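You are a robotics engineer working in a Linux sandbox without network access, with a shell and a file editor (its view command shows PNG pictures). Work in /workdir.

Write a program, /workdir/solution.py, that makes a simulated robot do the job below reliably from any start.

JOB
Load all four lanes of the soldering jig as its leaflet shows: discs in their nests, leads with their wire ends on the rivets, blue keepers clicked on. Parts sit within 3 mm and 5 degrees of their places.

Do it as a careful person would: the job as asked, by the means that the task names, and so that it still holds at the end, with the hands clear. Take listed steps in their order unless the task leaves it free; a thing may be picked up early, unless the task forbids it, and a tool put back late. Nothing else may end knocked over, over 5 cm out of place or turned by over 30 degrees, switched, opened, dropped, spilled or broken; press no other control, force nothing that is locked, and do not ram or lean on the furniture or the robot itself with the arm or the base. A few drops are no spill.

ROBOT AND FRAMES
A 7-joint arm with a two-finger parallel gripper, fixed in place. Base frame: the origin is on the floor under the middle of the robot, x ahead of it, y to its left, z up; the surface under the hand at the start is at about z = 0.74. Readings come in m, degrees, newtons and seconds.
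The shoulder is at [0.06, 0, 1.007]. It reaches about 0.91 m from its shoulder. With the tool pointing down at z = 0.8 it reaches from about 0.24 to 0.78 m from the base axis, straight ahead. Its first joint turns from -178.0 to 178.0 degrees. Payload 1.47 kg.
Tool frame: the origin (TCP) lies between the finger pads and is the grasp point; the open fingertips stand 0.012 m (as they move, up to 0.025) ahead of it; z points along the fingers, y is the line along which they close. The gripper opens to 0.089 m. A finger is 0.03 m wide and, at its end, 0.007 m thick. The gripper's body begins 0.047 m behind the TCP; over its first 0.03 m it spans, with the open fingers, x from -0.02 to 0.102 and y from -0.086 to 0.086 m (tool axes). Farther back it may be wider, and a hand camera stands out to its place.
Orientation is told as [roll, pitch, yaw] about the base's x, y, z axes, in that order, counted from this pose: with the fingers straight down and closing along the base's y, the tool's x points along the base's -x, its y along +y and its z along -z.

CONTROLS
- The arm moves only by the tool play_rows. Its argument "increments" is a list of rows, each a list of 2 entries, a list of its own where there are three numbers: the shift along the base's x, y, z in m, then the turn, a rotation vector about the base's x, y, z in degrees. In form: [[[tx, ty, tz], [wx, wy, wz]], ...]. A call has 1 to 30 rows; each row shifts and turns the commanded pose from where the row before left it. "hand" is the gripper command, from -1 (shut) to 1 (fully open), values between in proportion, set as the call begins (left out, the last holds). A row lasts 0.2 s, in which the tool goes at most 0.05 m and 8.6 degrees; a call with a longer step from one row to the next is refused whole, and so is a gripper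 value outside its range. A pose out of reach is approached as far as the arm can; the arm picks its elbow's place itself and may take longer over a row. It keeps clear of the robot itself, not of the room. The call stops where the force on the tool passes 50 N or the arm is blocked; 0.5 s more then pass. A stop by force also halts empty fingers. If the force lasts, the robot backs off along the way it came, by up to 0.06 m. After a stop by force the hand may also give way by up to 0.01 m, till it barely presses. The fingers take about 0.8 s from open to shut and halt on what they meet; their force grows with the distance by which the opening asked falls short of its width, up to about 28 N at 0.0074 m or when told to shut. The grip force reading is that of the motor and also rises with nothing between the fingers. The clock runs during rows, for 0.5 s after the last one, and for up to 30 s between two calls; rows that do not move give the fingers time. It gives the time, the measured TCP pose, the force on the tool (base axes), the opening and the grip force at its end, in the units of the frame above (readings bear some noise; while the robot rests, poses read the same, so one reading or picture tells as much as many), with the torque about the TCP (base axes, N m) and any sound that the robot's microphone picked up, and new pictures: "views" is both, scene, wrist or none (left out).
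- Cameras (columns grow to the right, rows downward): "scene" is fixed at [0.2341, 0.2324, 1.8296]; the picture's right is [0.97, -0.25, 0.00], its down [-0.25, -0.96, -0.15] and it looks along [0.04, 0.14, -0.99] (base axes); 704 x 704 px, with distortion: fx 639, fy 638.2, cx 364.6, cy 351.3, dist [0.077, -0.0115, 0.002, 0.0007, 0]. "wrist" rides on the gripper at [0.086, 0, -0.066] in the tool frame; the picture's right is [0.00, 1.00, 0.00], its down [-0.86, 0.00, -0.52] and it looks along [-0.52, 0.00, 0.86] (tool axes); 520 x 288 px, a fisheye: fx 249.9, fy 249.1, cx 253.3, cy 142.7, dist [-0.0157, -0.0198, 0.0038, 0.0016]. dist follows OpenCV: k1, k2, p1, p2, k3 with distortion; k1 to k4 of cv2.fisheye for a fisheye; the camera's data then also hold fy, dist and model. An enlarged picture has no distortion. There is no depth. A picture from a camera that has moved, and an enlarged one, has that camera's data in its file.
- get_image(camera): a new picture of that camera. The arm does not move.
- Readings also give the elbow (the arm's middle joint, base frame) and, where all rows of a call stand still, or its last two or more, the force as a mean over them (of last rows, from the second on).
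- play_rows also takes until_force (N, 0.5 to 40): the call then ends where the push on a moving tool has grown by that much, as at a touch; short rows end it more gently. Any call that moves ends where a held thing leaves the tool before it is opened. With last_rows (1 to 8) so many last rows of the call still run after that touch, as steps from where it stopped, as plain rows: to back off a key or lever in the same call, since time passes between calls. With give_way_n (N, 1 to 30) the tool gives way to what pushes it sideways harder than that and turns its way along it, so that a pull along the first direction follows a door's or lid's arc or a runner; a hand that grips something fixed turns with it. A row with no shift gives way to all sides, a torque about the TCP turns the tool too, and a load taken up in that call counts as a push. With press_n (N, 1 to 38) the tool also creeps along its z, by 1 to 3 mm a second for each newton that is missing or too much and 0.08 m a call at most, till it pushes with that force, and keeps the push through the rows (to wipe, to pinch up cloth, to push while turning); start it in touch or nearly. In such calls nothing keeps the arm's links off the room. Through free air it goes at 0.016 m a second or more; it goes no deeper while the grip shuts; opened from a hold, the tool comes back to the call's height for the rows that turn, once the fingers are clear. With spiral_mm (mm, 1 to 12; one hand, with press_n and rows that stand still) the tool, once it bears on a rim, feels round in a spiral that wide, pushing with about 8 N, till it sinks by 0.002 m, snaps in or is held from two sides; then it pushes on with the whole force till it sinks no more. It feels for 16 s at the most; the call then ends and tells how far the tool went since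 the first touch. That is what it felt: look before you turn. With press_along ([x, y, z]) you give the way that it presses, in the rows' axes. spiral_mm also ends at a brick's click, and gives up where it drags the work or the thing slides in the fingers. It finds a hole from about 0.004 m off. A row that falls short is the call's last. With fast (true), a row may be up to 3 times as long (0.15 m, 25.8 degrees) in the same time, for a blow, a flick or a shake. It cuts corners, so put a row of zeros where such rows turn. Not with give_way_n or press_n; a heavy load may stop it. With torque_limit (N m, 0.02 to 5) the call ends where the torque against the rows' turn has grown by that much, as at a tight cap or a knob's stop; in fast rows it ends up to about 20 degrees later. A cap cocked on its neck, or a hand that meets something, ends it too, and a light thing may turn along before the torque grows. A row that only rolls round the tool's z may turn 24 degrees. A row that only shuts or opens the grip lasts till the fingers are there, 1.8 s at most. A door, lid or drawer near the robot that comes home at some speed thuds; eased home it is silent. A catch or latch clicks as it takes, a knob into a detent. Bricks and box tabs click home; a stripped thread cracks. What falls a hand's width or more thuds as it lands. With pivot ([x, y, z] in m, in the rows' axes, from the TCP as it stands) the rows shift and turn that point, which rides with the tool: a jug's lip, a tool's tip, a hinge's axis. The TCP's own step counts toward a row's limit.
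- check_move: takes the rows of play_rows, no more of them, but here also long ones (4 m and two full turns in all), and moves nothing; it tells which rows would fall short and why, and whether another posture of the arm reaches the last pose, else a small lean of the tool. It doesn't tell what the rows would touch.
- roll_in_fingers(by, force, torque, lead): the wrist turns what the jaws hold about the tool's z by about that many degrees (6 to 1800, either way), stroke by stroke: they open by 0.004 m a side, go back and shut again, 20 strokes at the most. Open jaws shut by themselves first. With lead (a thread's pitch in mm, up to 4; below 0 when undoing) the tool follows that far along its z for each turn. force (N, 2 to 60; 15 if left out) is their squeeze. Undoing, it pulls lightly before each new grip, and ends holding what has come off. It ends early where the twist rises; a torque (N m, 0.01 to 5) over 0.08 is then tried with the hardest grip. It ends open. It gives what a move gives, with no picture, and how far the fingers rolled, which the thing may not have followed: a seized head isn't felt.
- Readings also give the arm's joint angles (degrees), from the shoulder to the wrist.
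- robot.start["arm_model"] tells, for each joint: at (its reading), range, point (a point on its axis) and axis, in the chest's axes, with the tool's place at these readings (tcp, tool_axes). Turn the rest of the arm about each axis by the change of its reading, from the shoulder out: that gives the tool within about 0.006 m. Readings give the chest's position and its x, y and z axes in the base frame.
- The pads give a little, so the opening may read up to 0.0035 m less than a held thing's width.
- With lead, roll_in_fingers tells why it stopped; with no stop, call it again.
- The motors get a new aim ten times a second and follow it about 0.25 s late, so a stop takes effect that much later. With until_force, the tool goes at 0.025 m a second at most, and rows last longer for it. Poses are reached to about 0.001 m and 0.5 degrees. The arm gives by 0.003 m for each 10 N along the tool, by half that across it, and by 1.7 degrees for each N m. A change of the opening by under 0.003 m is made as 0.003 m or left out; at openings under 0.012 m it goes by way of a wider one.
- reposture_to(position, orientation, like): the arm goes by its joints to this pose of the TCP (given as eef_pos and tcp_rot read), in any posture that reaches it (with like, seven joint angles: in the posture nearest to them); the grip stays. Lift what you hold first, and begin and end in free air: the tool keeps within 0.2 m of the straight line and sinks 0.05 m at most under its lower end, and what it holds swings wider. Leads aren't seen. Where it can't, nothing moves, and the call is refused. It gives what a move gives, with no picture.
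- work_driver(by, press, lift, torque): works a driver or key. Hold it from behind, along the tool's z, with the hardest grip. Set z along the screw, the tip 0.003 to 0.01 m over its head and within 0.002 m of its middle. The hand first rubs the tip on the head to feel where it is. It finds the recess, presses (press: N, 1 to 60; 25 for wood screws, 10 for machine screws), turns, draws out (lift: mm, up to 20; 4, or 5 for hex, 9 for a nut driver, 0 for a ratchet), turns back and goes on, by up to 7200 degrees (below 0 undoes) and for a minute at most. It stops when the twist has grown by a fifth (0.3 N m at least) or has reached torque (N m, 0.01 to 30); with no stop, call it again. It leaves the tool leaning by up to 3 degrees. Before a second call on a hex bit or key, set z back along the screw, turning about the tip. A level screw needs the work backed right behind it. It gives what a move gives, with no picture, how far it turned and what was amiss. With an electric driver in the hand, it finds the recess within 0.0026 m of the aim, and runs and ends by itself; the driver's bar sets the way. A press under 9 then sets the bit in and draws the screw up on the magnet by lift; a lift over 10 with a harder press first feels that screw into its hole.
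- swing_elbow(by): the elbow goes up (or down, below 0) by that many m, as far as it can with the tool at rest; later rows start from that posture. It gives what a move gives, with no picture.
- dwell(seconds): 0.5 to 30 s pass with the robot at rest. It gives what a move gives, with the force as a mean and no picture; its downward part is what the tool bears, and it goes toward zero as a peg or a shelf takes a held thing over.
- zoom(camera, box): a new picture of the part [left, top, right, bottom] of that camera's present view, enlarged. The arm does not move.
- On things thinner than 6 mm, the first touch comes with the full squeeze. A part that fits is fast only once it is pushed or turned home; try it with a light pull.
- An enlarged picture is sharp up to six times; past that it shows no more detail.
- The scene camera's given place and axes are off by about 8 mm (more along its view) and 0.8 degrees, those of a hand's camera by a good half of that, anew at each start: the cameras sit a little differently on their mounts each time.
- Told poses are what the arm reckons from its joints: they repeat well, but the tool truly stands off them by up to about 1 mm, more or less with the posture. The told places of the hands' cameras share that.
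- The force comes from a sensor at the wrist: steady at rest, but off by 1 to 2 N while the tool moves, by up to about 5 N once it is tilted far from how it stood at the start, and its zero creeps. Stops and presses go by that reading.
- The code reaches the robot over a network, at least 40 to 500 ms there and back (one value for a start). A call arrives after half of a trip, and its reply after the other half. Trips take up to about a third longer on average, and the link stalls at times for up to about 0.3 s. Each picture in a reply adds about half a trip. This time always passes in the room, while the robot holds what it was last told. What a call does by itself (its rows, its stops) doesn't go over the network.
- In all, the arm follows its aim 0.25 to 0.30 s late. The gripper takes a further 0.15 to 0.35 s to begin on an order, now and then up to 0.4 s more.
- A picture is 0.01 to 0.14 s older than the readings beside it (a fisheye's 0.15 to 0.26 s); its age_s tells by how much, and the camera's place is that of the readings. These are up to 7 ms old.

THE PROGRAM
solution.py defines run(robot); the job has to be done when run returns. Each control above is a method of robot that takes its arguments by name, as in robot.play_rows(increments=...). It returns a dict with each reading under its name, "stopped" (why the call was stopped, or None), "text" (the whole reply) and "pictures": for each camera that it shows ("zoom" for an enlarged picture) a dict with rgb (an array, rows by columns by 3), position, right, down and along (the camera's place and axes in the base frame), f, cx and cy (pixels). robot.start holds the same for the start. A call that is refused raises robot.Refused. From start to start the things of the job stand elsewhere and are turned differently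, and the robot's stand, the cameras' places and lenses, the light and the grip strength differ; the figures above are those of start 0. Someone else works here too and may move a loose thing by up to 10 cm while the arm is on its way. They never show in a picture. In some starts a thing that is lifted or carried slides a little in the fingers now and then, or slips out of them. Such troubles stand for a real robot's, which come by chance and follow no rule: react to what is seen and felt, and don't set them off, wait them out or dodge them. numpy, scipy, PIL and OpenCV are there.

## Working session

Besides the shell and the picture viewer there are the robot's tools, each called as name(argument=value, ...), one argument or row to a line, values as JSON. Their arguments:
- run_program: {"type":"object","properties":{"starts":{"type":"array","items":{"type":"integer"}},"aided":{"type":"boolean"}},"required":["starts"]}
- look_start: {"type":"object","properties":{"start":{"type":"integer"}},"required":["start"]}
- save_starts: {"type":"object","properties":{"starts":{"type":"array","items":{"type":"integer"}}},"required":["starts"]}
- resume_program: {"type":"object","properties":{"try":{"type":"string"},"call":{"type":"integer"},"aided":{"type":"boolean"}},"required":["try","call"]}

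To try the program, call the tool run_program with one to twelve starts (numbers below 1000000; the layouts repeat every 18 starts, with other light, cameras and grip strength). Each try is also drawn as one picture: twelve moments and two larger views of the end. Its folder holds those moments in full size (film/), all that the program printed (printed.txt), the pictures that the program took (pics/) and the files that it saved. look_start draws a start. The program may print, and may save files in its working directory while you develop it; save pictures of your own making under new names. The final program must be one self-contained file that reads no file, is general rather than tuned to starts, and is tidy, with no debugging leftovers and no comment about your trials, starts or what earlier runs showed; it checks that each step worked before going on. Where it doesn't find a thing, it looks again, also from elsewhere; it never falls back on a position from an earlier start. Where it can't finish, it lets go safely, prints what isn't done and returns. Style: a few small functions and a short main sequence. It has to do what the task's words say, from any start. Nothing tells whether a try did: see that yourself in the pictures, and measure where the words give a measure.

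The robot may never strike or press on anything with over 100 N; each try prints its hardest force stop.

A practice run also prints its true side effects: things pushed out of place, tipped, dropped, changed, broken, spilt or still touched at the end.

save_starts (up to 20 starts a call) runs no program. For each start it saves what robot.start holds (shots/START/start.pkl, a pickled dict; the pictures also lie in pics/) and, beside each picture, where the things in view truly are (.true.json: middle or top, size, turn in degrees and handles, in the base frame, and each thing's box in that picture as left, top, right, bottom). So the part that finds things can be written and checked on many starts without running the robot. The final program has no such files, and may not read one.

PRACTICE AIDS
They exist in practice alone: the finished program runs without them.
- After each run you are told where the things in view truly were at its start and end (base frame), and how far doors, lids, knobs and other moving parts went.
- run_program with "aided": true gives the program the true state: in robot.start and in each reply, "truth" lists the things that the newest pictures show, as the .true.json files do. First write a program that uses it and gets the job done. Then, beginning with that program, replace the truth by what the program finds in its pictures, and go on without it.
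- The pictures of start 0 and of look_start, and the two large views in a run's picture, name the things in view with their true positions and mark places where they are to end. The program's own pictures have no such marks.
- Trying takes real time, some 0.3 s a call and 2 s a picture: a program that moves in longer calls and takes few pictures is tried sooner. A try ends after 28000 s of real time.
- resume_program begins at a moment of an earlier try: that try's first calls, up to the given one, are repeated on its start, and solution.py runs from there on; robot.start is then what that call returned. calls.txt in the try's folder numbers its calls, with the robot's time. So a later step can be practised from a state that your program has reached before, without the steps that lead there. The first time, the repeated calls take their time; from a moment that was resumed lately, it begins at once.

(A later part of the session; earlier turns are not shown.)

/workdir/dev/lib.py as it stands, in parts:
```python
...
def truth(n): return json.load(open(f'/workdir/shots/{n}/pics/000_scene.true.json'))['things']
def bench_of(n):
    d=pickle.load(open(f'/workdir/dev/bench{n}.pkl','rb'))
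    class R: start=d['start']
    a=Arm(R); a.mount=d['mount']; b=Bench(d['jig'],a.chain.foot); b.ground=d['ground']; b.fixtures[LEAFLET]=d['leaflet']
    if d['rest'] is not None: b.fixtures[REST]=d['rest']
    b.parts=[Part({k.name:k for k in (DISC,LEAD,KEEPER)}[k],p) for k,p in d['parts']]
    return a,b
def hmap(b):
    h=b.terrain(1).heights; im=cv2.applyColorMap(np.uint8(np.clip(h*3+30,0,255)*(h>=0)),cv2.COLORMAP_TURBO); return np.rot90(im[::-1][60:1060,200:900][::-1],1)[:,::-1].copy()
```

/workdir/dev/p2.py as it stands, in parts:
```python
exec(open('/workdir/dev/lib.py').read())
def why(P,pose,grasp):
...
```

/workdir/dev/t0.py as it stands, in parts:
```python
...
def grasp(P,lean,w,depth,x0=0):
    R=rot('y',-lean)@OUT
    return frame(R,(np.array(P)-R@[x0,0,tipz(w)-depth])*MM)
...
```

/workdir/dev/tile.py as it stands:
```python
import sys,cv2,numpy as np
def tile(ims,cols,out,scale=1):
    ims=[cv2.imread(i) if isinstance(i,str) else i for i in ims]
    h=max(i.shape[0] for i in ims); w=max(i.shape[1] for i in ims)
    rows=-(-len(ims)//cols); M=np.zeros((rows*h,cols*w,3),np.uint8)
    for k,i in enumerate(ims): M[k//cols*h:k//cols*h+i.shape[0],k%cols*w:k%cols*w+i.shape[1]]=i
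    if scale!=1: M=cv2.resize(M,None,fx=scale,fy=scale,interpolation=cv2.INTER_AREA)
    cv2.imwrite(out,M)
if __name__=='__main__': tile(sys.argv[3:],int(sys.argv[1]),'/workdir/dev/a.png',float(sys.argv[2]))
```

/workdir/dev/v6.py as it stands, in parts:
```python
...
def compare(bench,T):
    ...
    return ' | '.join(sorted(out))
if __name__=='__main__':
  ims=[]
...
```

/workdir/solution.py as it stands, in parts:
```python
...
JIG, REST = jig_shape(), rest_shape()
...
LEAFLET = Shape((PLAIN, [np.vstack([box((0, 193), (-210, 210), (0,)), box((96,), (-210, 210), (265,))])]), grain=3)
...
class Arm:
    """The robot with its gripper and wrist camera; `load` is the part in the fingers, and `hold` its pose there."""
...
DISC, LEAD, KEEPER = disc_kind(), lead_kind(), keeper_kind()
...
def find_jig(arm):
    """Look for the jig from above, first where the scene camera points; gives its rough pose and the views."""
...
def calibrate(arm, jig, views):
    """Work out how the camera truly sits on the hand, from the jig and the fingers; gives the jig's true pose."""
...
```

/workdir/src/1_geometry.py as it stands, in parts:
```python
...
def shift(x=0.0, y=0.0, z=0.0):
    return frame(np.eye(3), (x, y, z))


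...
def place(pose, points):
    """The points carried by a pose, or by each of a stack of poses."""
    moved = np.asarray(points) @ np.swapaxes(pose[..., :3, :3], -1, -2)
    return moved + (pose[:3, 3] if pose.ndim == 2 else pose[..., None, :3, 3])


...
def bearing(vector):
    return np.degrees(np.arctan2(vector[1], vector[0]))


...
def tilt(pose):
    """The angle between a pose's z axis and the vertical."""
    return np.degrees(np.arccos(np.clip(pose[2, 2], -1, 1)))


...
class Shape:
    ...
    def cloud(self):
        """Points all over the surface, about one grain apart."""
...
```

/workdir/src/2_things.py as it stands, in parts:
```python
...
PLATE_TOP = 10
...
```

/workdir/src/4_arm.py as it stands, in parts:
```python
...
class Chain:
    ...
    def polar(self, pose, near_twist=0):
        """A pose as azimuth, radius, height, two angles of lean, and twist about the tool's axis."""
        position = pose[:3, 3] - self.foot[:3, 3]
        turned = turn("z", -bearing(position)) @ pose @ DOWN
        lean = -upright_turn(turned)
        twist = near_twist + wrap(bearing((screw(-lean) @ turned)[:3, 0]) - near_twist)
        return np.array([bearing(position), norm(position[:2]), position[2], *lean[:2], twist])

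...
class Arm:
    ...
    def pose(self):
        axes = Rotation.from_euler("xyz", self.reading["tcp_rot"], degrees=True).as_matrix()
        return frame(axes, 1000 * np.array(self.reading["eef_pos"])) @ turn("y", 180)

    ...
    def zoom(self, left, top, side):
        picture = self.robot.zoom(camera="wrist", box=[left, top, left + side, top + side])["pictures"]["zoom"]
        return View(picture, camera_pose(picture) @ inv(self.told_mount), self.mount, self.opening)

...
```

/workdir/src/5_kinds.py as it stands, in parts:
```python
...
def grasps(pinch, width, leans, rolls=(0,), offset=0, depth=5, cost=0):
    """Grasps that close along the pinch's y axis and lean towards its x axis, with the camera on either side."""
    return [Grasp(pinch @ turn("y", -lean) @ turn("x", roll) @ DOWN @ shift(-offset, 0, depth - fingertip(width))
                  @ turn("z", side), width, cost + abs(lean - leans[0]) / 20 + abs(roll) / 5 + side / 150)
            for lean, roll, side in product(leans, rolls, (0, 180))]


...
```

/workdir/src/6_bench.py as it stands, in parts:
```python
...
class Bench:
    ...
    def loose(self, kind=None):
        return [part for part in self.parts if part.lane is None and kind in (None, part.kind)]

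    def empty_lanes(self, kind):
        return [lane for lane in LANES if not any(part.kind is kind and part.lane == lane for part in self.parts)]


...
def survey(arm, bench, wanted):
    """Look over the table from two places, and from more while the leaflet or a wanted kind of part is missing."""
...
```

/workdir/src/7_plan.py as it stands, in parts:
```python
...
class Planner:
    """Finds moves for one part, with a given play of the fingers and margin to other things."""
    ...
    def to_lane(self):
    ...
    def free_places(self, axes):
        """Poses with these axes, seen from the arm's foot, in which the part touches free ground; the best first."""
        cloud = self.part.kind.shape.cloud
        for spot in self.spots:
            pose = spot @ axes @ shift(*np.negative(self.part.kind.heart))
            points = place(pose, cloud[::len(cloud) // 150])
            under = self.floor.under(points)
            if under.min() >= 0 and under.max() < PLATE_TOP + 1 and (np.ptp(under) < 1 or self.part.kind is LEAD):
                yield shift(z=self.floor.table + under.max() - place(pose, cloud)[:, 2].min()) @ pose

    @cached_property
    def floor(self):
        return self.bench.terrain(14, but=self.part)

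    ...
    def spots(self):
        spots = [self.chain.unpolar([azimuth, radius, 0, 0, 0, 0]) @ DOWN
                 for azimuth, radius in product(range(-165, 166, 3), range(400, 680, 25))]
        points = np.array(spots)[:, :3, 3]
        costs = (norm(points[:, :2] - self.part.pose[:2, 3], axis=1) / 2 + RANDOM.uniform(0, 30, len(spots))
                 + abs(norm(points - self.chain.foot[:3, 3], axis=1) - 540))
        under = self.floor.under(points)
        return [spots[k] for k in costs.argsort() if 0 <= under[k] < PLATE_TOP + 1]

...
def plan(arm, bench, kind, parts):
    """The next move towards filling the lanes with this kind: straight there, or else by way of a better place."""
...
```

```bash
cd /workdir; python3 - <<'E'
s=open('src/7_plan.py').read()
s=s.replace('''            points = place(pose, cloud[::len(cloud) // 150])
            under = self.floor.under(points)
            if under.min() >= 0 and under.max() < PLATE_TOP + 1 and (np.ptp(under) < 1 or self.part.kind is LEAD):
                yield shift(z=self.floor.table + under.max() - place(pose, cloud)[:, 2].min()) @ pose
''','''            if not self.floor.under(place(pose, cloud[::len(cloud) // 150])).any():
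                yield shift(z=self.floor.table - place(pose, cloud)[:, 2].min()) @ pose
''')
s=s.replace("if 0 <= under[k] < PLATE_TOP + 1]","if under[k] == 0]")
s=s.replace("in which the part touches free ground","in which the part touches the bare table")
open('src/7_plan.py','w').write(s)
E
cat > dev/p1.py <<'E'
exec(open('/workdir/dev/lib.py').read())
def desc(m,a,b):
    t=m.part.pose@m.grasp.pose; g=m.goal@m.grasp.pose
    return '%s%d c%.1f o%d lane %s pick %s put %s at %s tilt %d'%(m.part.kind.name,b.parts.index(m.part),m.grasp.cost,m.opening-m.grasp.width,m.lane,a.chain.polar(t).round().astype(int)[[1,3,4,5]],a.chain.polar(g).round().astype(int)[[1,3,4,5]],(inv(b.jig)@m.settled)[:2,3].astype(int),tilt(m.settled))
def dry(a,b,verbose=True):
    seq=''
    for kind in (DISC,LEAD,KEEPER):
        for i in range(10):
            if not b.empty_lanes(kind) or not b.loose(kind): break
            t=time.time()
            try: m=plan(a,b,kind,b.loose())
            except Trouble as e: print('   FAIL',e); break
            if verbose or (m.grasp.cost>1 ) or (m.lane is None and kind is not KEEPER) or time.time()-t>5: print('   %.1fs'%(time.time()-t),desc(m,a,b))
            m.part.pose,m.part.lane=m.settled,m.lane
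            seq+=m.part.kind.name[0].upper() if m.lane else m.part.kind.name[0]
    print('  ',seq)
if __name__=='__main__':
  for n in map(int,sys.argv[2:]):
    print(n); dry(*bench_of(n),sys.argv[1]=='v')
E
(OMP_NUM_THREADS=1 timeout 500 python3 dev/p1.py q 0 1 2 3 >/tmp/o1 &  OMP_NUM_THREADS=1 timeout 500 python3 dev/p1.py q 4 5 6 9 >/tmp/o2; wait); cat /tmp/o1 /tmp/o2 | cut -c1-130 | head -70
```

```text
0
   1.1s lead3 c3.5 o7 lane None pick [625 -27  11 -98] put [475  11 -26  23] at [-151 -199] tilt 0
   13.4s keeper5 c4.0 o14 lane None pick [733   9 -37  16] put [530   2  38 179] at [-117 -282] tilt 92
   11.2s keeper5 c0.0 o14 lane None pick [543   1   3  -1] put [516   0 -62  -1] at [-114 -284] tilt 0
   11.4s keeper6 c0.0 o14 lane None pick [ 557    1    0 -160] put [541   0 -62   0] at [ -59 -216] tilt 0
   12.7s keeper7 c2.2 o14 lane None pick [471  -4   0 -62] put [526   0  -4  21] at [ -79 -184] tilt 86
   9.0s keeper7 c0.0 o14 lane None pick [540   0  -4  21] put [541   0 -62   1] at [ -50 -189] tilt 0
   FAIL no keeper can be taken to a lane
   DDDDLLLlLkkKkKkkK
1
   0.8s disc11 c2.6 o14 lane None pick [783  -9 -20 155] put [495   0 -25 180] at [-122 -184] tilt 0
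   5.3s keeper5 c0.0 o14 lane None pick [592   0  -1  22] put [541   0 -62   0] at [-102 -189] tilt 0
   5.6s keeper6 c0.0 o14 lane None pick [664   2   2  58] put [541   1 -62  -1] at [-120 -243] tilt 0
   5.6s keeper7 c0.0 o14 lane None pick [506  -2   2 -64] put [516   0 -62   1] at [-134 -209] tilt 0
   FAIL no keeper can be taken to a lane
   DDDdDLLLLkKkKkK
2
   0.7s disc8 c2.2 o14 lane None pick [699  26  -7  91] put [560  -2 -29  17] at [ -25 -220] tilt 0
   0.6s keeper4 c0.0 o14 lane None pick [508   3  -2  59] put [491   0 -62   0] at [-126 -288] tilt 0
   0.6s keeper4 c0.0 o14 lane None pick [ 503    0    0 -180] put [493   0   0   0] at [-123 -290] tilt 0
   0.6s keeper4 c0.0 o14 lane None pick [493   0   0   0] put [518   0   0   0] at [ -87 -282] tilt 0
   0.6s keeper4 c0.0 o14 lane None pick [518   0   0   0] put [518   0   0   0] at [ -87 -282] tilt 0
   0.6s keeper4 c0.0 o14 lane None pick [518   0   0   0] put [518   0   0   0] at [ -73 -259] tilt 0
   0.6s keeper4 c0.0 o14 lane None pick [518   0   0   0] put [518   0   0   0] at [ -73 -259] tilt 0
   0.6s keeper4 c0.0 o14 lane None pick [518   0   0   0] put [518   0   0   0] at [ -73 -259] tilt 0
   0.6s keeper5 c2.2 o13 lane None pick [ 266    2   -2 -167] put [556  -2   2   8] at [  -6 -174] tilt 91
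   0.7s keeper6 c2.2 o14 lane None pick [ 403    1    3 -141] put [534  -3  -1  -3] at [ -53 -239] tilt 91
   DDDdDLLLkkkkkkkKkkKkkKkK
3
   1.1s keeper4 c0.0 o14 lane None pick [568  -1   5 -67] put [541  -1 -62   2] at [  13 -249] tilt 0
   1.1s keeper4 c0.0 o14 lane None pick [ 553    0    0 -180] put [543   0   0   0] at [  16 -251] tilt 0
   1.1s keeper4 c0.0 o14 lane None pick [543   0   0   0] put [543   0   0   0] at [  16 -251] tilt 0
   1.1s keeper4 c0.0 o14 lane None pick [543   0   0   0] put [543   0   0   0] at [  16 -251] tilt 0
   1.1s keeper4 c0.0 o14 lane None pick [543   0   0   0] put [543   0   0   0] at [  -2 -273] tilt 0
   1.1s keeper4 c0.0 o14 lane None pick [543   0   0   0] put [543   0   0   0] at [  -2 -273] tilt 0
   1.1s keeper4 c0.0 o14 lane None pick [543   0   0   0] put [543   0   0   0] at [  -2 -273] tilt 0
   DDDDLLLkkkkkkkKkKkKkK
4
   1.4s lead0 c0.1 o14 lane None pick [522   0   0 -37] put [581   0   0 -42] at [-143  409] tilt 0
   1.2s lead0 c0.1 o14 lane None pick [581   0   0 -42] put [581   0   0 -42] at [-143  409] tilt 0
   1.3s lead0 c0.1 o14 lane None pick [581   0   0 -42] put [581   0   0 -42] at [-143  409] tilt 0
   1.2s lead0 c0.1 o14 lane None pick [581   0   0 -42] put [581   0   0 -42] at [-143  409] tilt 0
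   1.2s lead0 c0.1 o14 lane None pick [581   0   0 -42] put [581   0   0 -42] at [-143  409] tilt 0
   1.2s lead0 c0.1 o14 lane None pick [581   0   0 -42] put [581   0   0 -42] at [-143  409] tilt 0
   1.1s lead0 c0.1 o14 lane None pick [581   0   0 -42] put [581   0   0 -42] at [-143  409] tilt 0
   0.6s lead3 c1.1 o14 lane 78 pick [405   2  -1 -91] put [324   0   0 -15] at [-185   78] tilt 0
   0.6s lead2 c1.6 o7 lane 26 pick [463   1 -16 -31] put [365  -1 -15  -5] at [-185   26] tilt 0
   2.6s keeper5 c2.2 o14 lane None pick [559  -2  -3 -50] put [577   3   0  80] at [  40 -286] tilt 93
   DDDlllllllLLLLkKkkKkKkK
5
   1.8s lead0 c2.8 o14 lane None pick [731   2  -9 -75] put [425  13  -5 -21] at [-105 -179] tilt 0
   1.1s lead0 c0.1 o14 lane None pick [427   0   0 -21] put [427   0   0 -21] at [-105 -179] tilt 0
   1.2s lead0 c0.1 o14 lane None pick [427   0   0 -21] put [427   0   0 -21] at [-105 -179] tilt 0
   1.1s lead0 c0.1 o14 lane None pick [427   0   0 -21] put [427   0   0 -21] at [-105 -179] tilt 0
   1.1s lead0 c0.1 o14 lane None pick [427   0   0 -21] put [427   0   0 -21] at [-105 -179] tilt 0
   1.1s lead0 c0.1 o14 lane None pick [427   0   0 -21] put [427   0   0 -21] at [-105 -179] tilt 0
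   1.2s lead0 c0.1 o14 lane None pick [427   0   0 -21] put [427   0   0 -21] at [-105 -179] tilt 0
   4.3s lead3 c5.0 o7 lane None pick [786  -3 -18 -64] put [402   8 -19 -20] at [-105 -179] tilt 0
   2.5s keeper4 c2.2 o14 lane None pick [ 564    0   -3 -166] put [552   3   1 -60] at [ 130 -291] tilt 93
   1.1s keeper4 c0.0 o14 lane None pick [559   3   1 -59] put [541   0 -62   0] at [ 127 -269] tilt 0
   1.1s keeper4 c0.0 o14 lane None pick [553   0   0 180] put [518   0   0   0] at [ 101 -245] tilt 0
   1.1s keeper4 c0.0 o14 lane None pick [518   0   0   0] put [543   0   0   0] at [ 131 -269] tilt 0
   1.1s keeper4 c0.0 o14 lane None pick [543   0   0   0] put [543   0   0   0] at [ 131 -269] tilt 0
   1.1s keeper4 c0.0 o14 lane None pick [543   0   0   0] put [543   0   0   0] at [ 131 -269] tilt 0
   1.9s keeper5 c2.2 o14 lane None pick [ 495    0   -1 -130] put [535   1   1   1] at [  85 -163] tilt 89
   2.2s keeper6 c2.2 o14 lane None pick [462   2  -2  17] put [558   2  -2  21] at [ 142 -293] tilt 92
   DDDlllllllLLlLkkkkkkKkkKkkKkK
6
   1.3s disc10 c2.2 o14 lane None pick [736  27 -11  90] put [560  -2 -29  17] at [ -65 -193] tilt 0
   1.1s keeper5 c3.2 o14 lane None pick [732   8 -22  18] put [543   0 -23  -1] at [ -63 -163] tilt 87
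```

```bash
cd /workdir; cat > dev/build.sh <<'E'
#!/bin/bash
# build.sh [extra.py ...]  : development build (with recorder)
cd /workdir; cat src/[1-9]_*.py "$@" dev/hook.py > solution.py; python3 -m py_compile solution.py && wc -l solution.py
E
chmod +x dev/build.sh
cat > dev/save_bench.py <<'E'


def save_bench(arm, bench, name="bench.pkl"):
    import pickle
    start = {**arm.robot.start, "pictures": {"wrist": arm.robot.start["pictures"]["wrist"]}}
    pickle.dump(dict(start=start, mount=arm.mount, jig=bench.jig, ground=bench.ground, leaflet=bench.fixtures.get(LEAFLET), rest=bench.fixtures.get(REST),
                     parts=[(p.kind.name, p.pose) for p in bench.parts]), open(name, "wb"))
E
cat > dev/t5.py <<'E'


def run(robot):
    arm = Arm(robot)
    bench = calibrate(arm, *find_jig(arm))
    survey(arm, bench, [DISC, LEAD, KEEPER])
    save_bench(arm, bench)
    print(Counter(p.kind.name for p in bench.parts))
E
dev/build.sh dev/save_bench.py dev/t5.py
```

```text
1213 solution.py
```

run_program(
  starts=[7,8,10,11,12,13,14,15,16,17],
)

```text
start 7: the program ran to its end; ended at 36 s after 18 calls; force stops 0; side effects: none; picture: runs/012_start7/film.png
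truly, at the start (base frame, m): black holder disc middle [0.564, -0.187, 0.751], turned -140.0 degrees; straight holder lead middle [0.378, 0.248, 0.766], turned -89.0 degrees; black holder disc middle [0.687, -0.281, 0.751], turned -55.0 degrees; straight holder lead middle [0.379, 0.206, 0.766], turned -89.0 degrees; black holder disc middle [0.379, -0.318, 0.751], turned -35.0 degrees; straight holder lead middle [0.38, 0.164, 0.766], turned -89.0 degrees; black holder disc middle [0.455, -0.287, 0.751], turned -143.0 degrees; straight holder lead middle [0.371, 0.0, 0.757], turned -23.0 degrees; blue keeper middle [0.462, -0.215, 0.747], turned 158.0 degrees; blue keeper middle [0.243, -0.239, 0.747], turned 69.0 degrees; blue keeper middle [0.53, -0.256, 0.747], turned 111.0 degrees; blue keeper middle [0.373, -0.235, 0.747], turned -135.0 degrees; leaflet middle [0.746, 0.041, 0.873], turned -89.0 degrees; lead rest middle [0.344, 0.184, 0.754], turned -89.0 degrees
truly, at the end (base frame, m): black holder disc middle [0.564, -0.187, 0.751], turned -140.0 degrees; straight holder lead middle [0.378, 0.248, 0.766], turned -89.0 degrees; black holder disc middle [0.687, -0.281, 0.751], turned -55.0 degrees; straight holder lead middle [0.379, 0.206, 0.766], turned -89.0 degrees; black holder disc middle [0.379, -0.318, 0.751], turned -35.0 degrees; straight holder lead middle [0.38, 0.164, 0.766], turned -89.0 degrees; black holder disc middle [0.455, -0.287, 0.751], turned -143.0 degrees; straight holder lead middle [0.371, 0.0, 0.757], turned -23.0 degrees; blue keeper middle [0.462, -0.215, 0.747], turned 158.0 degrees; blue keeper middle [0.243, -0.239, 0.747], turned 69.0 degrees; blue keeper middle [0.53, -0.256, 0.747], turned 111.0 degrees; blue keeper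 middle [0.373, -0.235, 0.747], turned -135.0 degrees
Counter({'lead': 4, 'keeper': 4, 'disc': 4})
sim 35 cpu 14 calls 19 pics 9

start 8: the program ran to its end; ended at 40 s after 18 calls; force stops 0; side effects: none; picture: runs/012_start8/film.png
truly, at the start (base frame, m): black holder disc middle [0.717, 0.306, 0.751], turned -153.0 degrees; straight holder lead middle [0.252, 0.763, 0.747], turned -43.0 degrees; black holder disc middle [0.598, 0.388, 0.751], turned 64.0 degrees; straight holder lead middle [0.275, 0.674, 0.766], turned -39.0 degrees; black holder disc middle [0.519, 0.289, 0.751], turned 172.0 degrees; straight holder lead middle [0.308, 0.647, 0.766], turned -39.0 degrees; black holder disc middle [0.732, 0.4, 0.751], turned 40.0 degrees; straight holder lead middle [0.34, 0.621, 0.766], turned -39.0 degrees; blue keeper middle [0.634, 0.234, 0.747], turned 4.0 degrees; blue keeper middle [0.513, 0.166, 0.747], turned 167.0 degrees; blue keeper middle [0.629, 0.339, 0.747], turned 37.0 degrees; blue keeper middle [0.577, 0.188, 0.747], turned -94.0 degrees
truly, at the end (base frame, m): black holder disc middle [0.717, 0.306, 0.751], turned -153.0 degrees; straight holder lead middle [0.252, 0.763, 0.747], turned -43.0 degrees; black holder disc middle [0.598, 0.388, 0.751], turned 64.0 degrees; straight holder lead middle [0.275, 0.674, 0.766], turned -39.0 degrees; black holder disc middle [0.519, 0.289, 0.751], turned 172.0 degrees; straight holder lead middle [0.308, 0.647, 0.766], turned -39.0 degrees; black holder disc middle [0.732, 0.4, 0.751], turned 40.0 degrees; straight holder lead middle [0.34, 0.621, 0.766], turned -39.0 degrees; blue keeper middle [0.634, 0.234, 0.747], turned 4.0 degrees; blue keeper middle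 [0.513, 0.166, 0.747], turned 167.0 degrees; blue keeper middle [0.629, 0.339, 0.747], turned 37.0 degrees; blue keeper middle [0.577, 0.188, 0.747], turned -94.0 degrees
Counter({'lead': 4, 'keeper': 4, 'disc': 4})
sim 38 cpu 15 calls 19 pics 9

start 10: the program ran to its end; ended at 37 s after 18 calls; force stops 0; side effects: none; picture: runs/012_start10/film.png
truly, at the start (base frame, m): black holder disc middle [0.611, -0.28, 0.751], turned 109.0 degrees; straight holder lead middle [0.453, 0.308, 0.766], turned -90.0 degrees; black holder disc middle [0.419, -0.223, 0.751], turned 175.0 degrees; straight holder lead middle [0.472, 0.365, 0.747], turned 85.0 degrees; black holder disc middle [0.375, -0.144, 0.751], turned 101.0 degrees; straight holder lead middle [0.453, 0.224, 0.766], turned -90.0 degrees; black holder disc middle [0.529, -0.286, 0.751], turned -112.0 degrees; straight holder lead middle [0.431, 0.13, 0.752], turned 81.0 degrees; blue keeper middle [0.426, -0.164, 0.747], turned -113.0 degrees; blue keeper middle [0.538, -0.233, 0.747], turned 7.0 degrees; blue keeper middle [0.555, -0.168, 0.747], turned -61.0 degrees; blue keeper middle [0.311, -0.249, 0.747], turned 71.0 degrees
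truly, at the end (base frame, m): black holder disc middle [0.611, -0.28, 0.751], turned 109.0 degrees; straight holder lead middle [0.453, 0.308, 0.766], turned -90.0 degrees; black holder disc middle [0.419, -0.223, 0.751], turned 175.0 degrees; straight holder lead middle [0.472, 0.365, 0.747], turned 85.0 degrees; black holder disc middle [0.375, -0.144, 0.751], turned 101.0 degrees; straight holder lead middle [0.453, 0.224, 0.766], turned -90.0 degrees; black holder disc middle [0.529, -0.286, 0.751], turned -112.0 degrees; straight holder lead middle [0.431, 0.13, 0.752], turned 81.0 degrees; blue keeper middle [0.426, -0.164, 0.747], turned -113.0 degrees; blue keeper middle [0.538, -0.233, 0.747], turned 7.0 degrees; blue keeper middle [0.555, -0.168, 0.747], turned -61.0 degrees; blue keeper middle [0.311, -0.249, 0.747], turned 71.0 degrees
Counter({'lead': 4, 'keeper': 4, 'disc': 4})
sim 36 cpu 15 calls 19 pics 9

start 11: the program ran to its end; ended at 34 s after 18 calls; force stops 0; side effects: none; picture: runs/012_start11/film.png
truly, at the start (base frame, m): black holder disc middle [0.603, 0.407, 0.751], turned 5.0 degrees; straight holder lead middle [0.134, 0.676, 0.766], turned -64.0 degrees; black holder disc middle [0.644, 0.361, 0.751], turned 116.0 degrees; straight holder lead middle [0.153, 0.638, 0.766], turned -64.0 degrees; black holder disc middle [0.47, 0.227, 0.751], turned 119.0 degrees; straight holder lead middle [0.172, 0.601, 0.766], turned -64.0 degrees; black holder disc middle [0.456, 0.562, 0.751], turned -48.0 degrees; straight holder lead middle [0.284, 0.508, 0.757], turned -39.0 degrees; blue keeper middle [0.433, 0.289, 0.747], turned -143.0 degrees; blue keeper middle [0.378, 0.223, 0.747], turned 24.0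 degrees; blue keeper middle [0.399, 0.137, 0.747], turned -168.0 degrees; blue keeper middle [0.499, 0.324, 0.747], turned -87.0 degrees; lead rest middle [0.131, 0.604, 0.754], turned -64.0 degrees; yellow tray middle [-0.131, 0.697, 0.755], turned -45.0 degrees
truly, at the end (base frame, m): black holder disc middle [0.603, 0.407, 0.751], turned 5.0 degrees; straight holder lead middle [0.134, 0.676, 0.766], turned -64.0 degrees; black holder disc middle [0.644, 0.361, 0.751], turned 116.0 degrees; straight holder lead middle [0.153, 0.638, 0.766], turned -64.0 degrees; black holder disc middle [0.47, 0.227, 0.751], turned 119.0 degrees; straight holder lead middle [0.172, 0.601, 0.766], turned -64.0 degrees; black holder disc middle [0.456, 0.562, 0.751], turned -48.0 degrees; straight holder lead middle [0.284, 0.508, 0.757], turned -39.0 degrees; blue keeper middle [0.433, 0.289, 0.747], turned -143.0 degrees; blue keeper middle [0.378, 0.223, 0.747], turned 24.0 degrees; blue keeper middle [0.399, 0.137, 0.747], turned -168.0 degrees; blue keeper middle [0.499, 0.324, 0.747], turned -87.0 degrees
Counter({'lead': 4, 'keeper': 4, 'disc': 4})
sim 33 cpu 15 calls 19 pics 9

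start 12: the program ran to its end; ended at 42 s after 18 calls; force stops 0; side effects: none; picture: runs/012_start12/film.png
truly, at the start (base frame, m): black holder disc middle [0.325, -0.307, 0.751], turned -90.0 degrees; straight holder lead middle [0.465, 0.245, 0.766], turned -81.0 degrees; black holder disc middle [0.597, -0.246, 0.751], turned -82.0 degrees; straight holder lead middle [0.471, 0.203, 0.766], turned -81.0 degrees; black holder disc middle [0.387, -0.353, 0.751], turned -149.0 degrees; straight holder lead middle [0.477, 0.162, 0.766], turned -81.0 degrees; black holder disc middle [0.538, -0.356, 0.751], turned -75.0 degrees; straight holder lead middle [0.481, 0.067, 0.749], turned 106.0 degrees; blue keeper middle [0.542, -0.294, 0.747], turned 21.0 degrees; blue keeper middle [0.658, -0.087, 0.747], turned 96.0 degrees; blue keeper middle [0.39, -0.243, 0.747], turned 11.0 degrees; blue keeper middle [0.648, -0.276, 0.747], turned 14.0 degrees; lead rest middle [0.439, 0.177, 0.754], turned -81.0 degrees; yellow tray middle [0.35, 0.435, 0.755], turned -90.0 degrees
truly, at the end (base frame, m): black holder disc middle [0.325, -0.307, 0.751], turned -90.0 degrees; straight holder lead middle [0.465, 0.245, 0.766], turned -81.0 degrees; black holder disc middle [0.597, -0.246, 0.751], turned -82.0 degrees; straight holder lead middle [0.471, 0.203, 0.766], turned -81.0 degrees; black holder disc middle [0.387, -0.353, 0.751], turned -149.0 degrees; straight holder lead middle [0.477, 0.162, 0.766], turned -81.0 degrees; black holder disc middle [0.538, -0.356, 0.751], turned -75.0 degrees; straight holder lead middle [0.481, 0.067, 0.749], turned 106.0 degrees; blue keeper middle [0.542, -0.294, 0.747], turned 21.0 degrees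; blue keeper middle [0.658, -0.087, 0.747], turned 96.0 degrees; blue keeper middle [0.39, -0.243, 0.747], turned 11.0 degrees; blue keeper middle [0.648, -0.276, 0.747], turned 14.0 degrees
Counter({'lead': 4, 'keeper': 4, 'disc': 4})
sim 40 cpu 15 calls 19 pics 9

start 13: the program ran to its end; ended at 37 s after 18 calls; force stops 0; side effects: none; picture: runs/012_start13/film.png
truly, at the start (base frame, m): black holder disc middle [0.617, -0.179, 0.751], turned -53.0 degrees; straight holder lead middle [0.457, 0.258, 0.766], turned -90.0 degrees; black holder disc middle [0.612, -0.243, 0.751], turned -137.0 degrees; straight holder lead middle [0.436, 0.317, 0.747], turned 90.0 degrees; black holder disc middle [0.499, -0.21, 0.751], turned -20.0 degrees; straight holder lead middle [0.456, 0.174, 0.766], turned -90.0 degrees; black holder disc middle [0.525, -0.267, 0.751], turned -108.0 degrees; straight holder lead middle [0.435, -0.012, 0.755], turned 156.0 degrees; blue keeper middle [0.306, -0.254, 0.747], turned 163.0 degrees; blue keeper middle [0.305, -0.333, 0.747], turned 153.0 degrees; blue keeper middle [0.372, -0.287, 0.747], turned -15.0 degrees; blue keeper middle [0.628, -0.31, 0.747], turned -150.0 degrees; lead rest middle [0.421, 0.196, 0.754], turned -90.0 degrees; leaflet middle [0.783, -0.104, 0.873], turned -94.0 degrees
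truly, at the end (base frame, m): black holder disc middle [0.617, -0.179, 0.751], turned -53.0 degrees; straight holder lead middle [0.457, 0.258, 0.766], turned -90.0 degrees; black holder disc middle [0.612, -0.243, 0.751], turned -137.0 degrees; straight holder lead middle [0.436, 0.317, 0.747], turned 90.0 degrees; black holder disc middle [0.499, -0.21, 0.751], turned -20.0 degrees; straight holder lead middle [0.456, 0.174, 0.766], turned -90.0 degrees; black holder disc middle [0.525, -0.267, 0.751], turned -108.0 degrees; straight holder lead middle [0.435, -0.012, 0.755], turned 156.0 degrees; blue keeper middle [0.306, -0.254, 0.747], turned 163.0 degrees; blue keeper middle [0.305, -0.333, 0.747], turned 153.0 degrees; blue keeper middle [0.372, -0.287, 0.747], turned -15.0 degrees; blue keeper middle [0.628, -0.31, 0.747], turned -150.0 degrees
Counter({'lead': 4, 'keeper': 4, 'disc': 4})
sim 36 cpu 13 calls 19 pics 9

start 14: the program ran to its end; ended at 31 s after 18 calls; force stops 0; side effects: none; picture: runs/012_start14/film.png
truly, at the start (base frame, m): black holder disc middle [0.399, 0.057, 0.751], turned 65.0 degrees; straight holder lead middle [0.147, 0.57, 0.766], turned -44.0 degrees; black holder disc middle [0.724, 0.376, 0.751], turned -5.0 degrees; straight holder lead middle [0.106, 0.654, 0.747], turned -48.0 degrees; black holder disc middle [0.615, 0.407, 0.751], turned 108.0 degrees; straight holder lead middle [0.208, 0.512, 0.766], turned -44.0 degrees; black holder disc middle [0.531, 0.291, 0.751], turned 19.0 degrees; straight holder lead middle [0.238, 0.482, 0.766], turned -44.0 degrees; blue keeper middle [0.367, 0.107, 0.747], turned 100.0 degrees; blue keeper middle [0.414, 0.202, 0.747], turned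 146.0 degrees; blue keeper middle [0.611, 0.252, 0.747], turned -157.0 degrees; blue keeper middle [0.476, 0.246, 0.747], turned -46.0 degrees
truly, at the end (base frame, m): black holder disc middle [0.399, 0.057, 0.751], turned 65.0 degrees; straight holder lead middle [0.147, 0.57, 0.766], turned -44.0 degrees; black holder disc middle [0.724, 0.376, 0.751], turned -5.0 degrees; straight holder lead middle [0.106, 0.654, 0.747], turned -48.0 degrees; black holder disc middle [0.615, 0.407, 0.751], turned 108.0 degrees; straight holder lead middle [0.208, 0.512, 0.766], turned -44.0 degrees; black holder disc middle [0.531, 0.291, 0.751], turned 19.0 degrees; straight holder lead middle [0.238, 0.482, 0.766], turned -44.0 degrees; blue keeper middle [0.367, 0.107, 0.747], turned 100.0 degrees; blue keeper middle [0.414, 0.202, 0.747], turned 146.0 degrees; blue keeper middle [0.611, 0.252, 0.747], turned -157.0 degrees; blue keeper middle [0.476, 0.246, 0.747], turned -46.0 degrees
Counter({'lead': 4, 'keeper': 4, 'disc': 4})
sim 30 cpu 15 calls 19 pics 9

start 15: the program ran to its end; ended at 36 s after 18 calls; force stops 0; side effects: none; picture: runs/012_start15/film.png
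truly, at the start (base frame, m): black holder disc middle [0.721, 0.238, 0.751], turned 10.0 degrees; straight holder lead middle [0.294, 0.506, 0.766], turned -44.0 degrees; black holder disc middle [0.514, 0.064, 0.751], turned -45.0 degrees; straight holder lead middle [0.237, 0.552, 0.747], turned 142.0 degrees; black holder disc middle [0.621, 0.153, 0.751], turned -16.0 degrees; straight holder lead middle [0.355, 0.448, 0.766], turned -44.0 degrees; black holder disc middle [0.591, 0.054, 0.751], turned 119.0 degrees; straight holder lead middle [0.444, 0.433, 0.753], turned 150.0 degrees; blue keeper middle [0.752, 0.332, 0.747], turned -58.0 degrees; blue keeper middle [0.791, 0.253, 0.747], turned -49.0 degrees; blue keeper middle [0.701, 0.155, 0.747], turned -97.0 degrees; blue keeper middle [0.794, 0.166, 0.747], turned 161.0 degrees; lead rest middle [0.315, 0.437, 0.754], turned -44.0 degrees; leaflet middle [0.755, 0.555, 0.873], turned -45.0 degrees
truly, at the end (base frame, m): black holder disc middle [0.721, 0.238, 0.751], turned 10.0 degrees; straight holder lead middle [0.294, 0.506, 0.766], turned -44.0 degrees; black holder disc middle [0.514, 0.064, 0.751], turned -45.0 degrees; straight holder lead middle [0.237, 0.552, 0.747], turned 142.0 degrees; black holder disc middle [0.621, 0.153, 0.751], turned -16.0 degrees; straight holder lead middle [0.355, 0.448, 0.766], turned -44.0 degrees; black holder disc middle [0.591, 0.054, 0.751], turned 119.0 degrees; straight holder lead middle [0.444, 0.433, 0.753], turned 150.0 degrees; blue keeper middle [0.752, 0.332, 0.747], turned -58.0 degrees; blue keeper middle [0.791, 0.253, 0.747], turned -49.0 degrees; blue keeper middle [0.701, 0.155, 0.747], turned -97.0 degrees; blue keeper middle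 [0.794, 0.166, 0.747], turned 161.0 degrees
Counter({'lead': 4, 'keeper': 4, 'disc': 4})
sim 35 cpu 15 calls 19 pics 9

start 16: the program ran to its end; ended at 39 s after 18 calls; force stops 0; side effects: none; picture: runs/012_start16/film.png
truly, at the start (base frame, m): black holder disc middle [0.491, 0.281, 0.751], turned 129.0 degrees; straight holder lead middle [0.138, 0.573, 0.766], turned -45.0 degrees; black holder disc middle [0.464, 0.233, 0.751], turned -179.0 degrees; straight holder lead middle [0.167, 0.544, 0.766], turned -45.0 degrees; black holder disc middle [0.697, 0.368, 0.751], turned -69.0 degrees; straight holder lead middle [0.197, 0.514, 0.766], turned -45.0 degrees; black holder disc middle [0.578, 0.33, 0.751], turned 170.0 degrees; straight holder lead middle [0.327, 0.504, 0.754], turned 124.0 degrees; blue keeper middle [0.475, 0.129, 0.747], turned 61.0 degrees; blue keeper middle [0.405, 0.085, 0.747], turned -4.0 degrees; blue keeper middle [0.399, 0.171, 0.747], turned 16.0 degrees; blue keeper middle [0.603, 0.245, 0.747], turned -106.0 degrees; lead rest middle [0.157, 0.504, 0.754], turned -45.0 degrees; leaflet middle [0.567, 0.658, 0.873], turned -48.0 degrees
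truly, at the end (base frame, m): black holder disc middle [0.491, 0.281, 0.751], turned 129.0 degrees; straight holder lead middle [0.138, 0.573, 0.766], turned -45.0 degrees; black holder disc middle [0.464, 0.233, 0.751], turned -179.0 degrees; straight holder lead middle [0.167, 0.544, 0.766], turned -45.0 degrees; black holder disc middle [0.697, 0.368, 0.751], turned -69.0 degrees; straight holder lead middle [0.197, 0.514, 0.766], turned -45.0 degrees; black holder disc middle [0.578, 0.33, 0.751], turned 170.0 degrees; straight holder lead middle [0.327, 0.504, 0.754], turned 124.0 degrees; blue keeper middle [0.475, 0.129, 0.747], turned 61.0 degrees; blue keeper middle [0.405, 0.085, 0.747], turned -4.0 degrees; blue keeper middle [0.399, 0.171, 0.747], turned 16.0 degrees; blue keeper middle [0.603, 0.245, 0.747], turned -106.0 degrees
Counter({'lead': 4, 'keeper': 4, 'disc': 4})
sim 37 cpu 16 calls 19 pics 9

start 17: the program ran to its end; ended at 36 s after 18 calls; force stops 0; side effects: none; picture: runs/012_start17/film.png
truly, at the start (base frame, m): black holder disc middle [0.561, 0.232, 0.751], turned -65.0 degrees; straight holder lead middle [0.131, 0.743, 0.747], turned -58.0 degrees; black holder disc middle [0.495, 0.351, 0.751], turned 150.0 degrees; straight holder lead middle [0.195, 0.632, 0.766], turned -43.0 degrees; black holder disc middle [0.413, 0.257, 0.751], turned -120.0 degrees; straight holder lead middle [0.226, 0.603, 0.766], turned -43.0 degrees; black holder disc middle [0.604, 0.307, 0.751], turned 53.0 degrees; straight holder lead middle [0.257, 0.575, 0.766], turned -43.0 degrees; blue keeper middle [0.417, 0.169, 0.747], turned 10.0 degrees; blue keeper middle [0.6, 0.382, 0.747], turned 87.0 degrees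; blue keeper middle [0.486, 0.24, 0.747], turned 56.0 degrees; blue keeper middle [0.47, 0.155, 0.747], turned -127.0 degrees; lead rest middle [0.187, 0.592, 0.754], turned -43.0 degrees
truly, at the end (base frame, m): black holder disc middle [0.561, 0.232, 0.751], turned -65.0 degrees; straight holder lead middle [0.131, 0.743, 0.747], turned -58.0 degrees; black holder disc middle [0.495, 0.351, 0.751], turned 150.0 degrees; straight holder lead middle [0.195, 0.632, 0.766], turned -43.0 degrees; black holder disc middle [0.413, 0.257, 0.751], turned -120.0 degrees; straight holder lead middle [0.226, 0.603, 0.766], turned -43.0 degrees; black holder disc middle [0.604, 0.307, 0.751], turned 53.0 degrees; straight holder lead middle [0.257, 0.575, 0.766], turned -43.0 degrees; blue keeper middle [0.417, 0.169, 0.747], turned 10.0 degrees; blue keeper middle [0.6, 0.382, 0.747], turned 87.0 degrees; blue keeper middle [0.486, 0.24, 0.747], turned 56.0 degrees; blue keeper middle [0.47, 0.155, 0.747], turned -127.0 degrees
Counter({'lead': 4, 'keeper': 4, 'disc': 4})
sim 35 cpu 16 calls 19 pics 9
```

```bash
cd /workdir; for n in 7 8 10 11 12 13 14 15 16 17; do cp runs/012_start$n/bench.pkl dev/bench$n.pkl; done; python3 - <<'E'
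exec(open('/workdir/dev/v6.py').read().split("if __name__")[0])
N=(7,8,10,11,12,13,14,15,16,17)
for n in N: print(n,compare(bench_of(n)[1],truth(n)))
for n in (0,7,15): print([t['centre'] for t in truth(n)][:2],[t['centre'] for t in truth(n+18)][:2])
tile([hmap(bench_of(n)[1]) for n in N],4,'/workdir/dev/a.png',.42)
E
```

```text
7 d 0,0,0/0/2 | d 0,0,1/-1/1 | d 0,0,1/0/2 | d 1,1,1/-1/2 | k 0,0,1/0/89 | k 0,0,1/0/89 | k 0,0,1/0/90 | k 1,0,0/0/90 | l -1,0,0/0/1 | l -1,0,0/0/3 | l 0,0,0/0/3 | l 0,0,1/0/2
8 d -1,0,0/-1/1 | d 0,0,-1/0/1 | d 0,0,0/0/3 | d 1,0,-1/1/4 | k 0,0,-1/-1/89 | k 0,0,0/0/89 | k 0,0,0/1/87 | k 1,0,-1/0/91 | l 2,0,-1/-1/0 | l 2,1,-1/-1/3 | l 2,1,0/0/4 | l 2,2,-2/0/1
10 d 0,0,0/-1/0 | d 0,1,1/0/2 | d 0,1,1/1/1 | d 0,2,1/-2/2 | k 0,0,1/0/91 | k 0,1,1/0/89 | k 0,2,2/-112/2 | k 1,0,0/-1/90 | l 0,0,1/0/1 | l 0,0,2/0/0 | l 1,0,0/0/3 | l 2,1,1/0/2
11 d -1,0,0/0/1 | d -1,1,1/0/0 | d 0,1,0/1/3 | d 0,2,1/-1/1 | k 0,1,1/1/91 | k 1,0,0/1/88 | k 1,0,0/1/89 | k 1,1,1/2/88 | l -1,0,0/0/0 | l -1,0,0/0/1 | l -2,0,0/0/0 | l 0,0,0/0/11
12 d 2,0,-1/0/1 | d 2,1,-1/-1/1 | d 3,1,0/-1/1 | d 3,1,0/0/2 | k 1,3,0/1/87 | k 2,-1,-1/0/86 | k 2,2,1/1/88 | k 2,2,1/2/87 | l -2,0,1/0/11 | l -3,1,0/0/1 | l -3,1,0/0/2 | l 0,1,-1/2/8
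13 d 1,1,-2/1/2 | d 2,0,-2/0/2 | d 2,0,-2/1/2 | d 2,1,-2/-1/1 | k 2,-2,-1/0/89 | k 2,-2,-1/0/90 | k 3,-1,-1/1/89 | k 3,0,-2/-1/92 | l -1,0,-1/0/1 | l -1,1,-3/0/3 | l -2,1,-2/0/0 | l 1,0,-2/0/4
14 d 0,0,0/0/2 | d 0,0,0/1/3 | d 0,1,-1/1/2 | d 0,1,0/0/4 | k 0,0,-1/0/88 | k 0,1,0/0/88 | k 0,1,0/0/88 | k 1,-1,-2/-1/88 | l -1,0,-1/0/1 | l 0,-1,0/0/5 | l 0,0,0/0/1 | l 0,0,0/0/2
15 d 0,2,0/-2/4 | d 0,2,1/0/1 | d 0,2,3/0/1 | d 1,1,1/0/3 | k 0,1,2/0/88 | k 0,1,2/1/92 | k 0,2,1/1/94 | k 1,2,1/0/93 | l -1,-1,1/0/10 | l -1,0,0/0/0 | l 0,0,0/0/2 | l 0,1,0/0/3
16 d -1,0,0/-1/1 | d -2,0,0/1/2 | d -2,1,0/0/1 | d -2,1,0/0/2 | k -1,-1,-1/0/84 | k -1,1,0/0/89 | k -2,1,1/-1/88 | k 0,0,-1/1/91 | l -1,1,0/-1/1 | l -1,1,0/-1/2 | l -1,2,0/-1/0 | l 0,2,-1/0/3
17 d 0,0,-1/-1/1 | d 0,0,0/3/1 | d 0,0,1/0/2 | d 0,0,1/0/3 | k 0,0,0/1/88 | k 0,0,1/-1/88 | k 0,2,3/-18/1 | k 1,0,0/0/90 | l 0,-1,0/0/1 | l 0,-1,0/0/5 | l 0,0,-1/0/2 | l 0,0,0/0/0
[[0.526, 0.209, 0.751], [0.176, 0.591, 0.766]] [[0.526, 0.209, 0.751], [0.176, 0.591, 0.766]]
[[0.564, -0.187, 0.751], [0.378, 0.248, 0.766]] [[0.564, -0.187, 0.751], [0.378, 0.248, 0.766]]
[[0.721, 0.238, 0.751], [0.294, 0.506, 0.766]] [[0.721, 0.238, 0.751], [0.294, 0.506, 0.766]]
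```

View /workdir/dev/a.png

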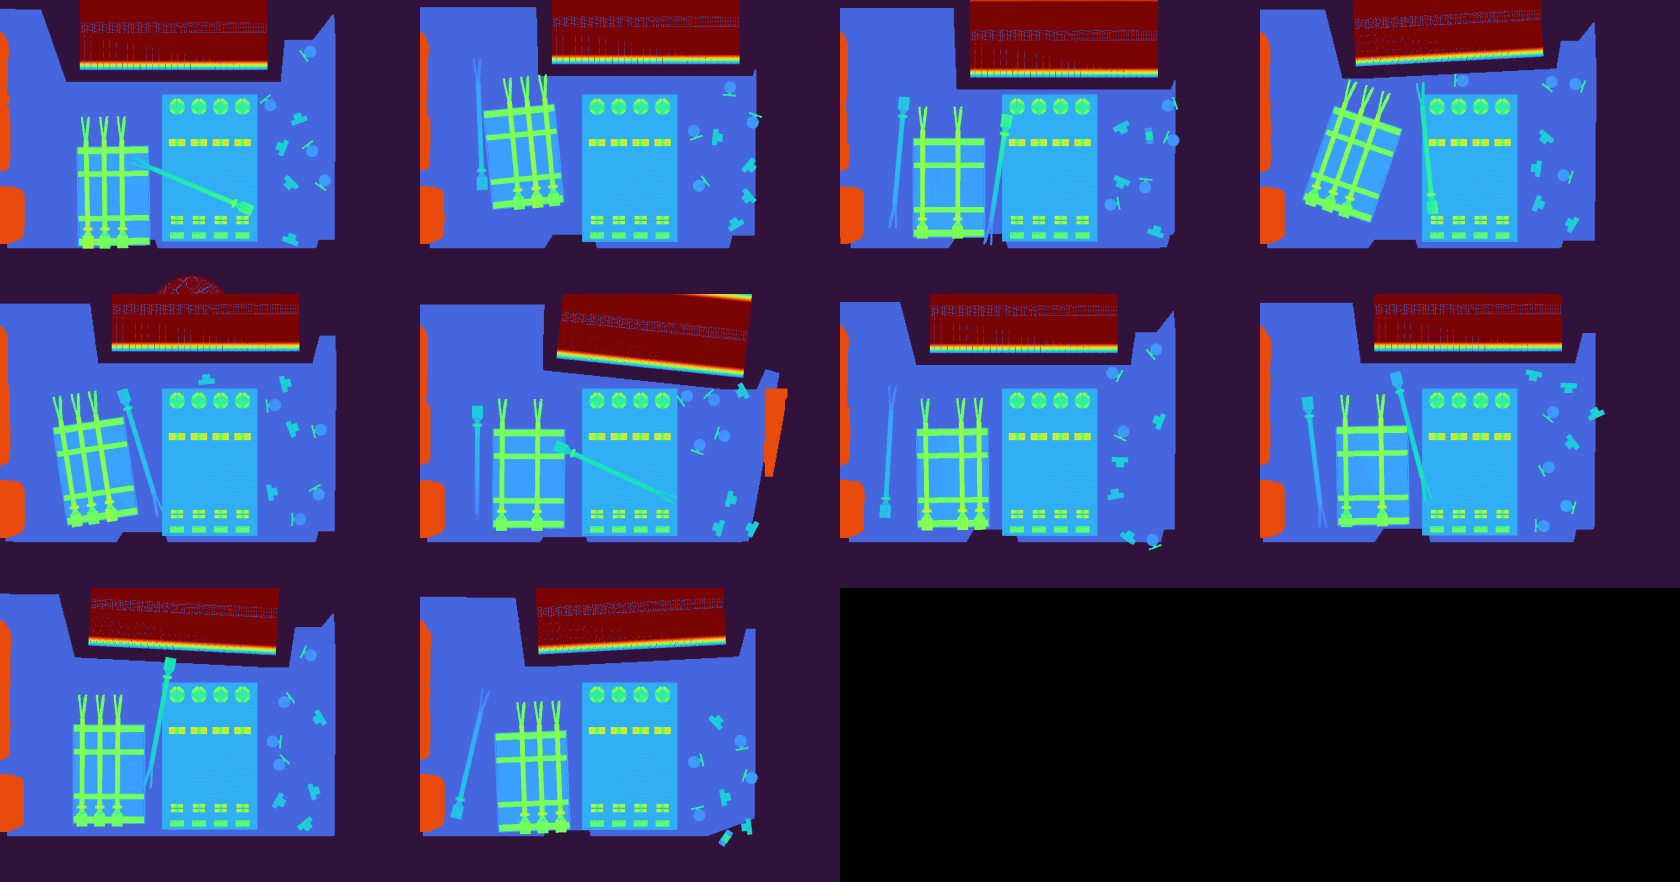

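```bash
cd /workdir; cat > dev/p3.py <<'E'
exec(open('/workdir/dev/lib.py').read())
for n in map(int,sys.argv[1:]):
    a,b=bench_of(n); allparts=list(b.parts); out=[]
    for p in allparts:
        b.parts=[p]
        ok=None
        for fits in FITS:
            P=Planner(a,b,p,*fits)
            if p.kind is KEEPER:
                g=next(P.grasps(),None)
                if g is not None and g.cost<2: ok='ok'; break
            elif P.to_lane(): ok='ok'; break
        if not ok:
            gs=list(P.grasps()); l=inv(b.jig)@p.pose
            out.append('%s%d r%d at %s yaw %d: %d grasps %s'%(p.kind.name[0],allparts.index(p),a.chain.polar(p.pose@shift(*p.kind.focus))[1],l[:3,3].astype(int),bearing(l[:3,2 if p.kind is KEEPER else 0]),len(gs),['%.1f'%g.cost for g in gs[:2]]))
    print(n,' | '.join(out))
E
(OMP_NUM_THREADS=1 timeout 500 python3 dev/p3.py 0 1 2 3 4 5 6 7 8 >/tmp/o1 &  OMP_NUM_THREADS=1 timeout 500 python3 dev/p3.py 9 10 11 12 13 14 15 16 17 >/tmp/o2; wait); cat /tmp/o1 /tmp/o2
```

```text
0 l3 r620 at [ 20 137  15] yaw -84: 2 grasps ['3.5', '4.7'] | k4 r663 at [  65 -235    8] yaw 171: 17 grasps ['2.2', '2.2'] | k5 r738 at [ 148 -214    7] yaw -177: 3 grasps ['4.0', '4.4'] | k7 r470 at [-121 -140    4] yaw -74: 12 grasps ['2.2', '2.2']
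1 k4 r714 at [  56 -272    8] yaw 162: 17 grasps ['2.2', '2.2'] | d11 r803 at [ 145 -276    1] yaw 139: 16 grasps ['2.6', '3.2']
2 l3 r619 at [ 30 339   7] yaw -178: 0 grasps [] | k6 r409 at [-159 -159    7] yaw 15: 21 grasps ['2.2', '2.2'] | d8 r701 at [ 114 -277    0] yaw 72: 20 grasps ['2.2', '2.9']
3 l3 r496 at [124 117   7] yaw 176: 0 grasps []
4 k5 r554 at [  64 -192    7] yaw 110: 19 grasps ['2.2', '2.2'] | d10 r598 at [130 -65   0] yaw 68: 3 grasps ['3.5', '4.7']
5 l0 r725 at [-117  300   24] yaw -15: 41 grasps ['2.8', '3.1'] | l2 r498 at [-18 -81  15] yaw 98: 0 grasps [] | l3 r784 at [-113  353   22] yaw -2: 6 grasps ['5.0', '5.3'] | k4 r568 at [ 147 -217    7] yaw -152: 12 grasps ['2.2', '2.2'] | k5 r501 at [  35 -140    7] yaw 75: 8 grasps ['2.2', '3.2'] | k6 r453 at [  26 -213    7] yaw -145: 20 grasps ['2.2', '2.2'] | d9 r667 at [ 243 -254    1] yaw 69: 0 grasps []
6 k5 r738 at [ 132 -162    7] yaw 5: 6 grasps ['3.2', '3.2'] | k6 r682 at [  85 -179    7] yaw -167: 14 grasps ['2.2', '2.2'] | d10 r740 at [ 126 -223    0] yaw 75: 18 grasps ['2.2', '2.9']
7 d8 r685 at [ 216 -238    0] yaw 125: 18 grasps ['1.3', '1.9']
8 l3 r726 at [-66 352   8] yaw 2: 0 grasps [] | k5 r552 at [-123 -288    6] yaw 131: 22 grasps ['2.2', '2.2'] | d9 r779 at [ 131 -239    0] yaw 175: 16 grasps ['1.9', '2.6'] | d11 r661 at [  27 -152    0] yaw -159: 39 grasps ['1.3', '1.9']
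9 k4 r473 at [-117 -153    6] yaw 82: 12 grasps ['2.2', '2.2'] | k6 r409 at [-208 -214    7] yaw 44: 20 grasps ['2.2', '2.2'] | k7 r476 at [-117 -192    6] yaw -164: 21 grasps ['2.2', '2.2'] | d9 r714 at [ 116 -216    0] yaw -107: 18 grasps ['2.2', '2.9']
10 k7 r403 at [ -86 -173    7] yaw 157: 18 grasps ['2.2', '2.2']
11 
12 k7 r410 at [-134 -139    4] yaw -79: 12 grasps ['2.2', '2.2']
13 l3 r409 at [-39 135  14] yaw -114: 2 grasps ['2.8', '4.0'] | k4 r651 at [ 111 -275    6] yaw 118: 3 grasps ['2.2', '4.0'] | d9 r583 at [  96 -136    0] yaw 127: 2 grasps ['2.9', '4.4']
14 k6 r406 at [-146 -157    5] yaw 10: 16 grasps ['2.2', '2.2'] | d11 r760 at [ 207 -253    0] yaw 130: 20 grasps ['1.9', '2.6']
15 k4 r662 at [ -10 -249    7] yaw 127: 15 grasps ['2.2', '2.2'] | k5 r776 at [ 126 -235    8] yaw 176: 4 grasps ['3.2', '4.0'] | k6 r770 at [ 154 -153    8] yaw 167: 3 grasps ['3.2', '4.0'] | k7 r751 at [  46 -303    7] yaw 25: 8 grasps ['3.2', '3.2']
16 l3 r637 at [127 100  14] yaw 169: 53 grasps ['3.5', '3.5'] | k4 r597 at [  33 -267    6] yaw 120: 18 grasps ['2.2', '2.2'] | k7 r379 at [-164 -158    4] yaw -118: 11 grasps ['2.2', '2.2'] | d8 r735 at [ 179 -240    0] yaw 64: 11 grasps ['2.2', '2.9']
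17 
```

```bash
cd /workdir; python3 - <<'E'
exec(open('/workdir/dev/lib.py').read())
ims=[]
for run,k in (('011_start2',4),('011_start3',4),('011_start5',4),('012_start8',5),('012_start16',5),('012_start13',5)):
    fs=sorted(glob.glob(f'runs/{run}/pics/*zoom.png')); im=cv2.imread(fs[k+(2 if 0 else 0)]); im2=cv2.imread(fs[k+2]); ims+= [im if k==4 else im]
tile(ims,3,'/workdir/dev/a.png',1)
E
```

```text
(no output)
```

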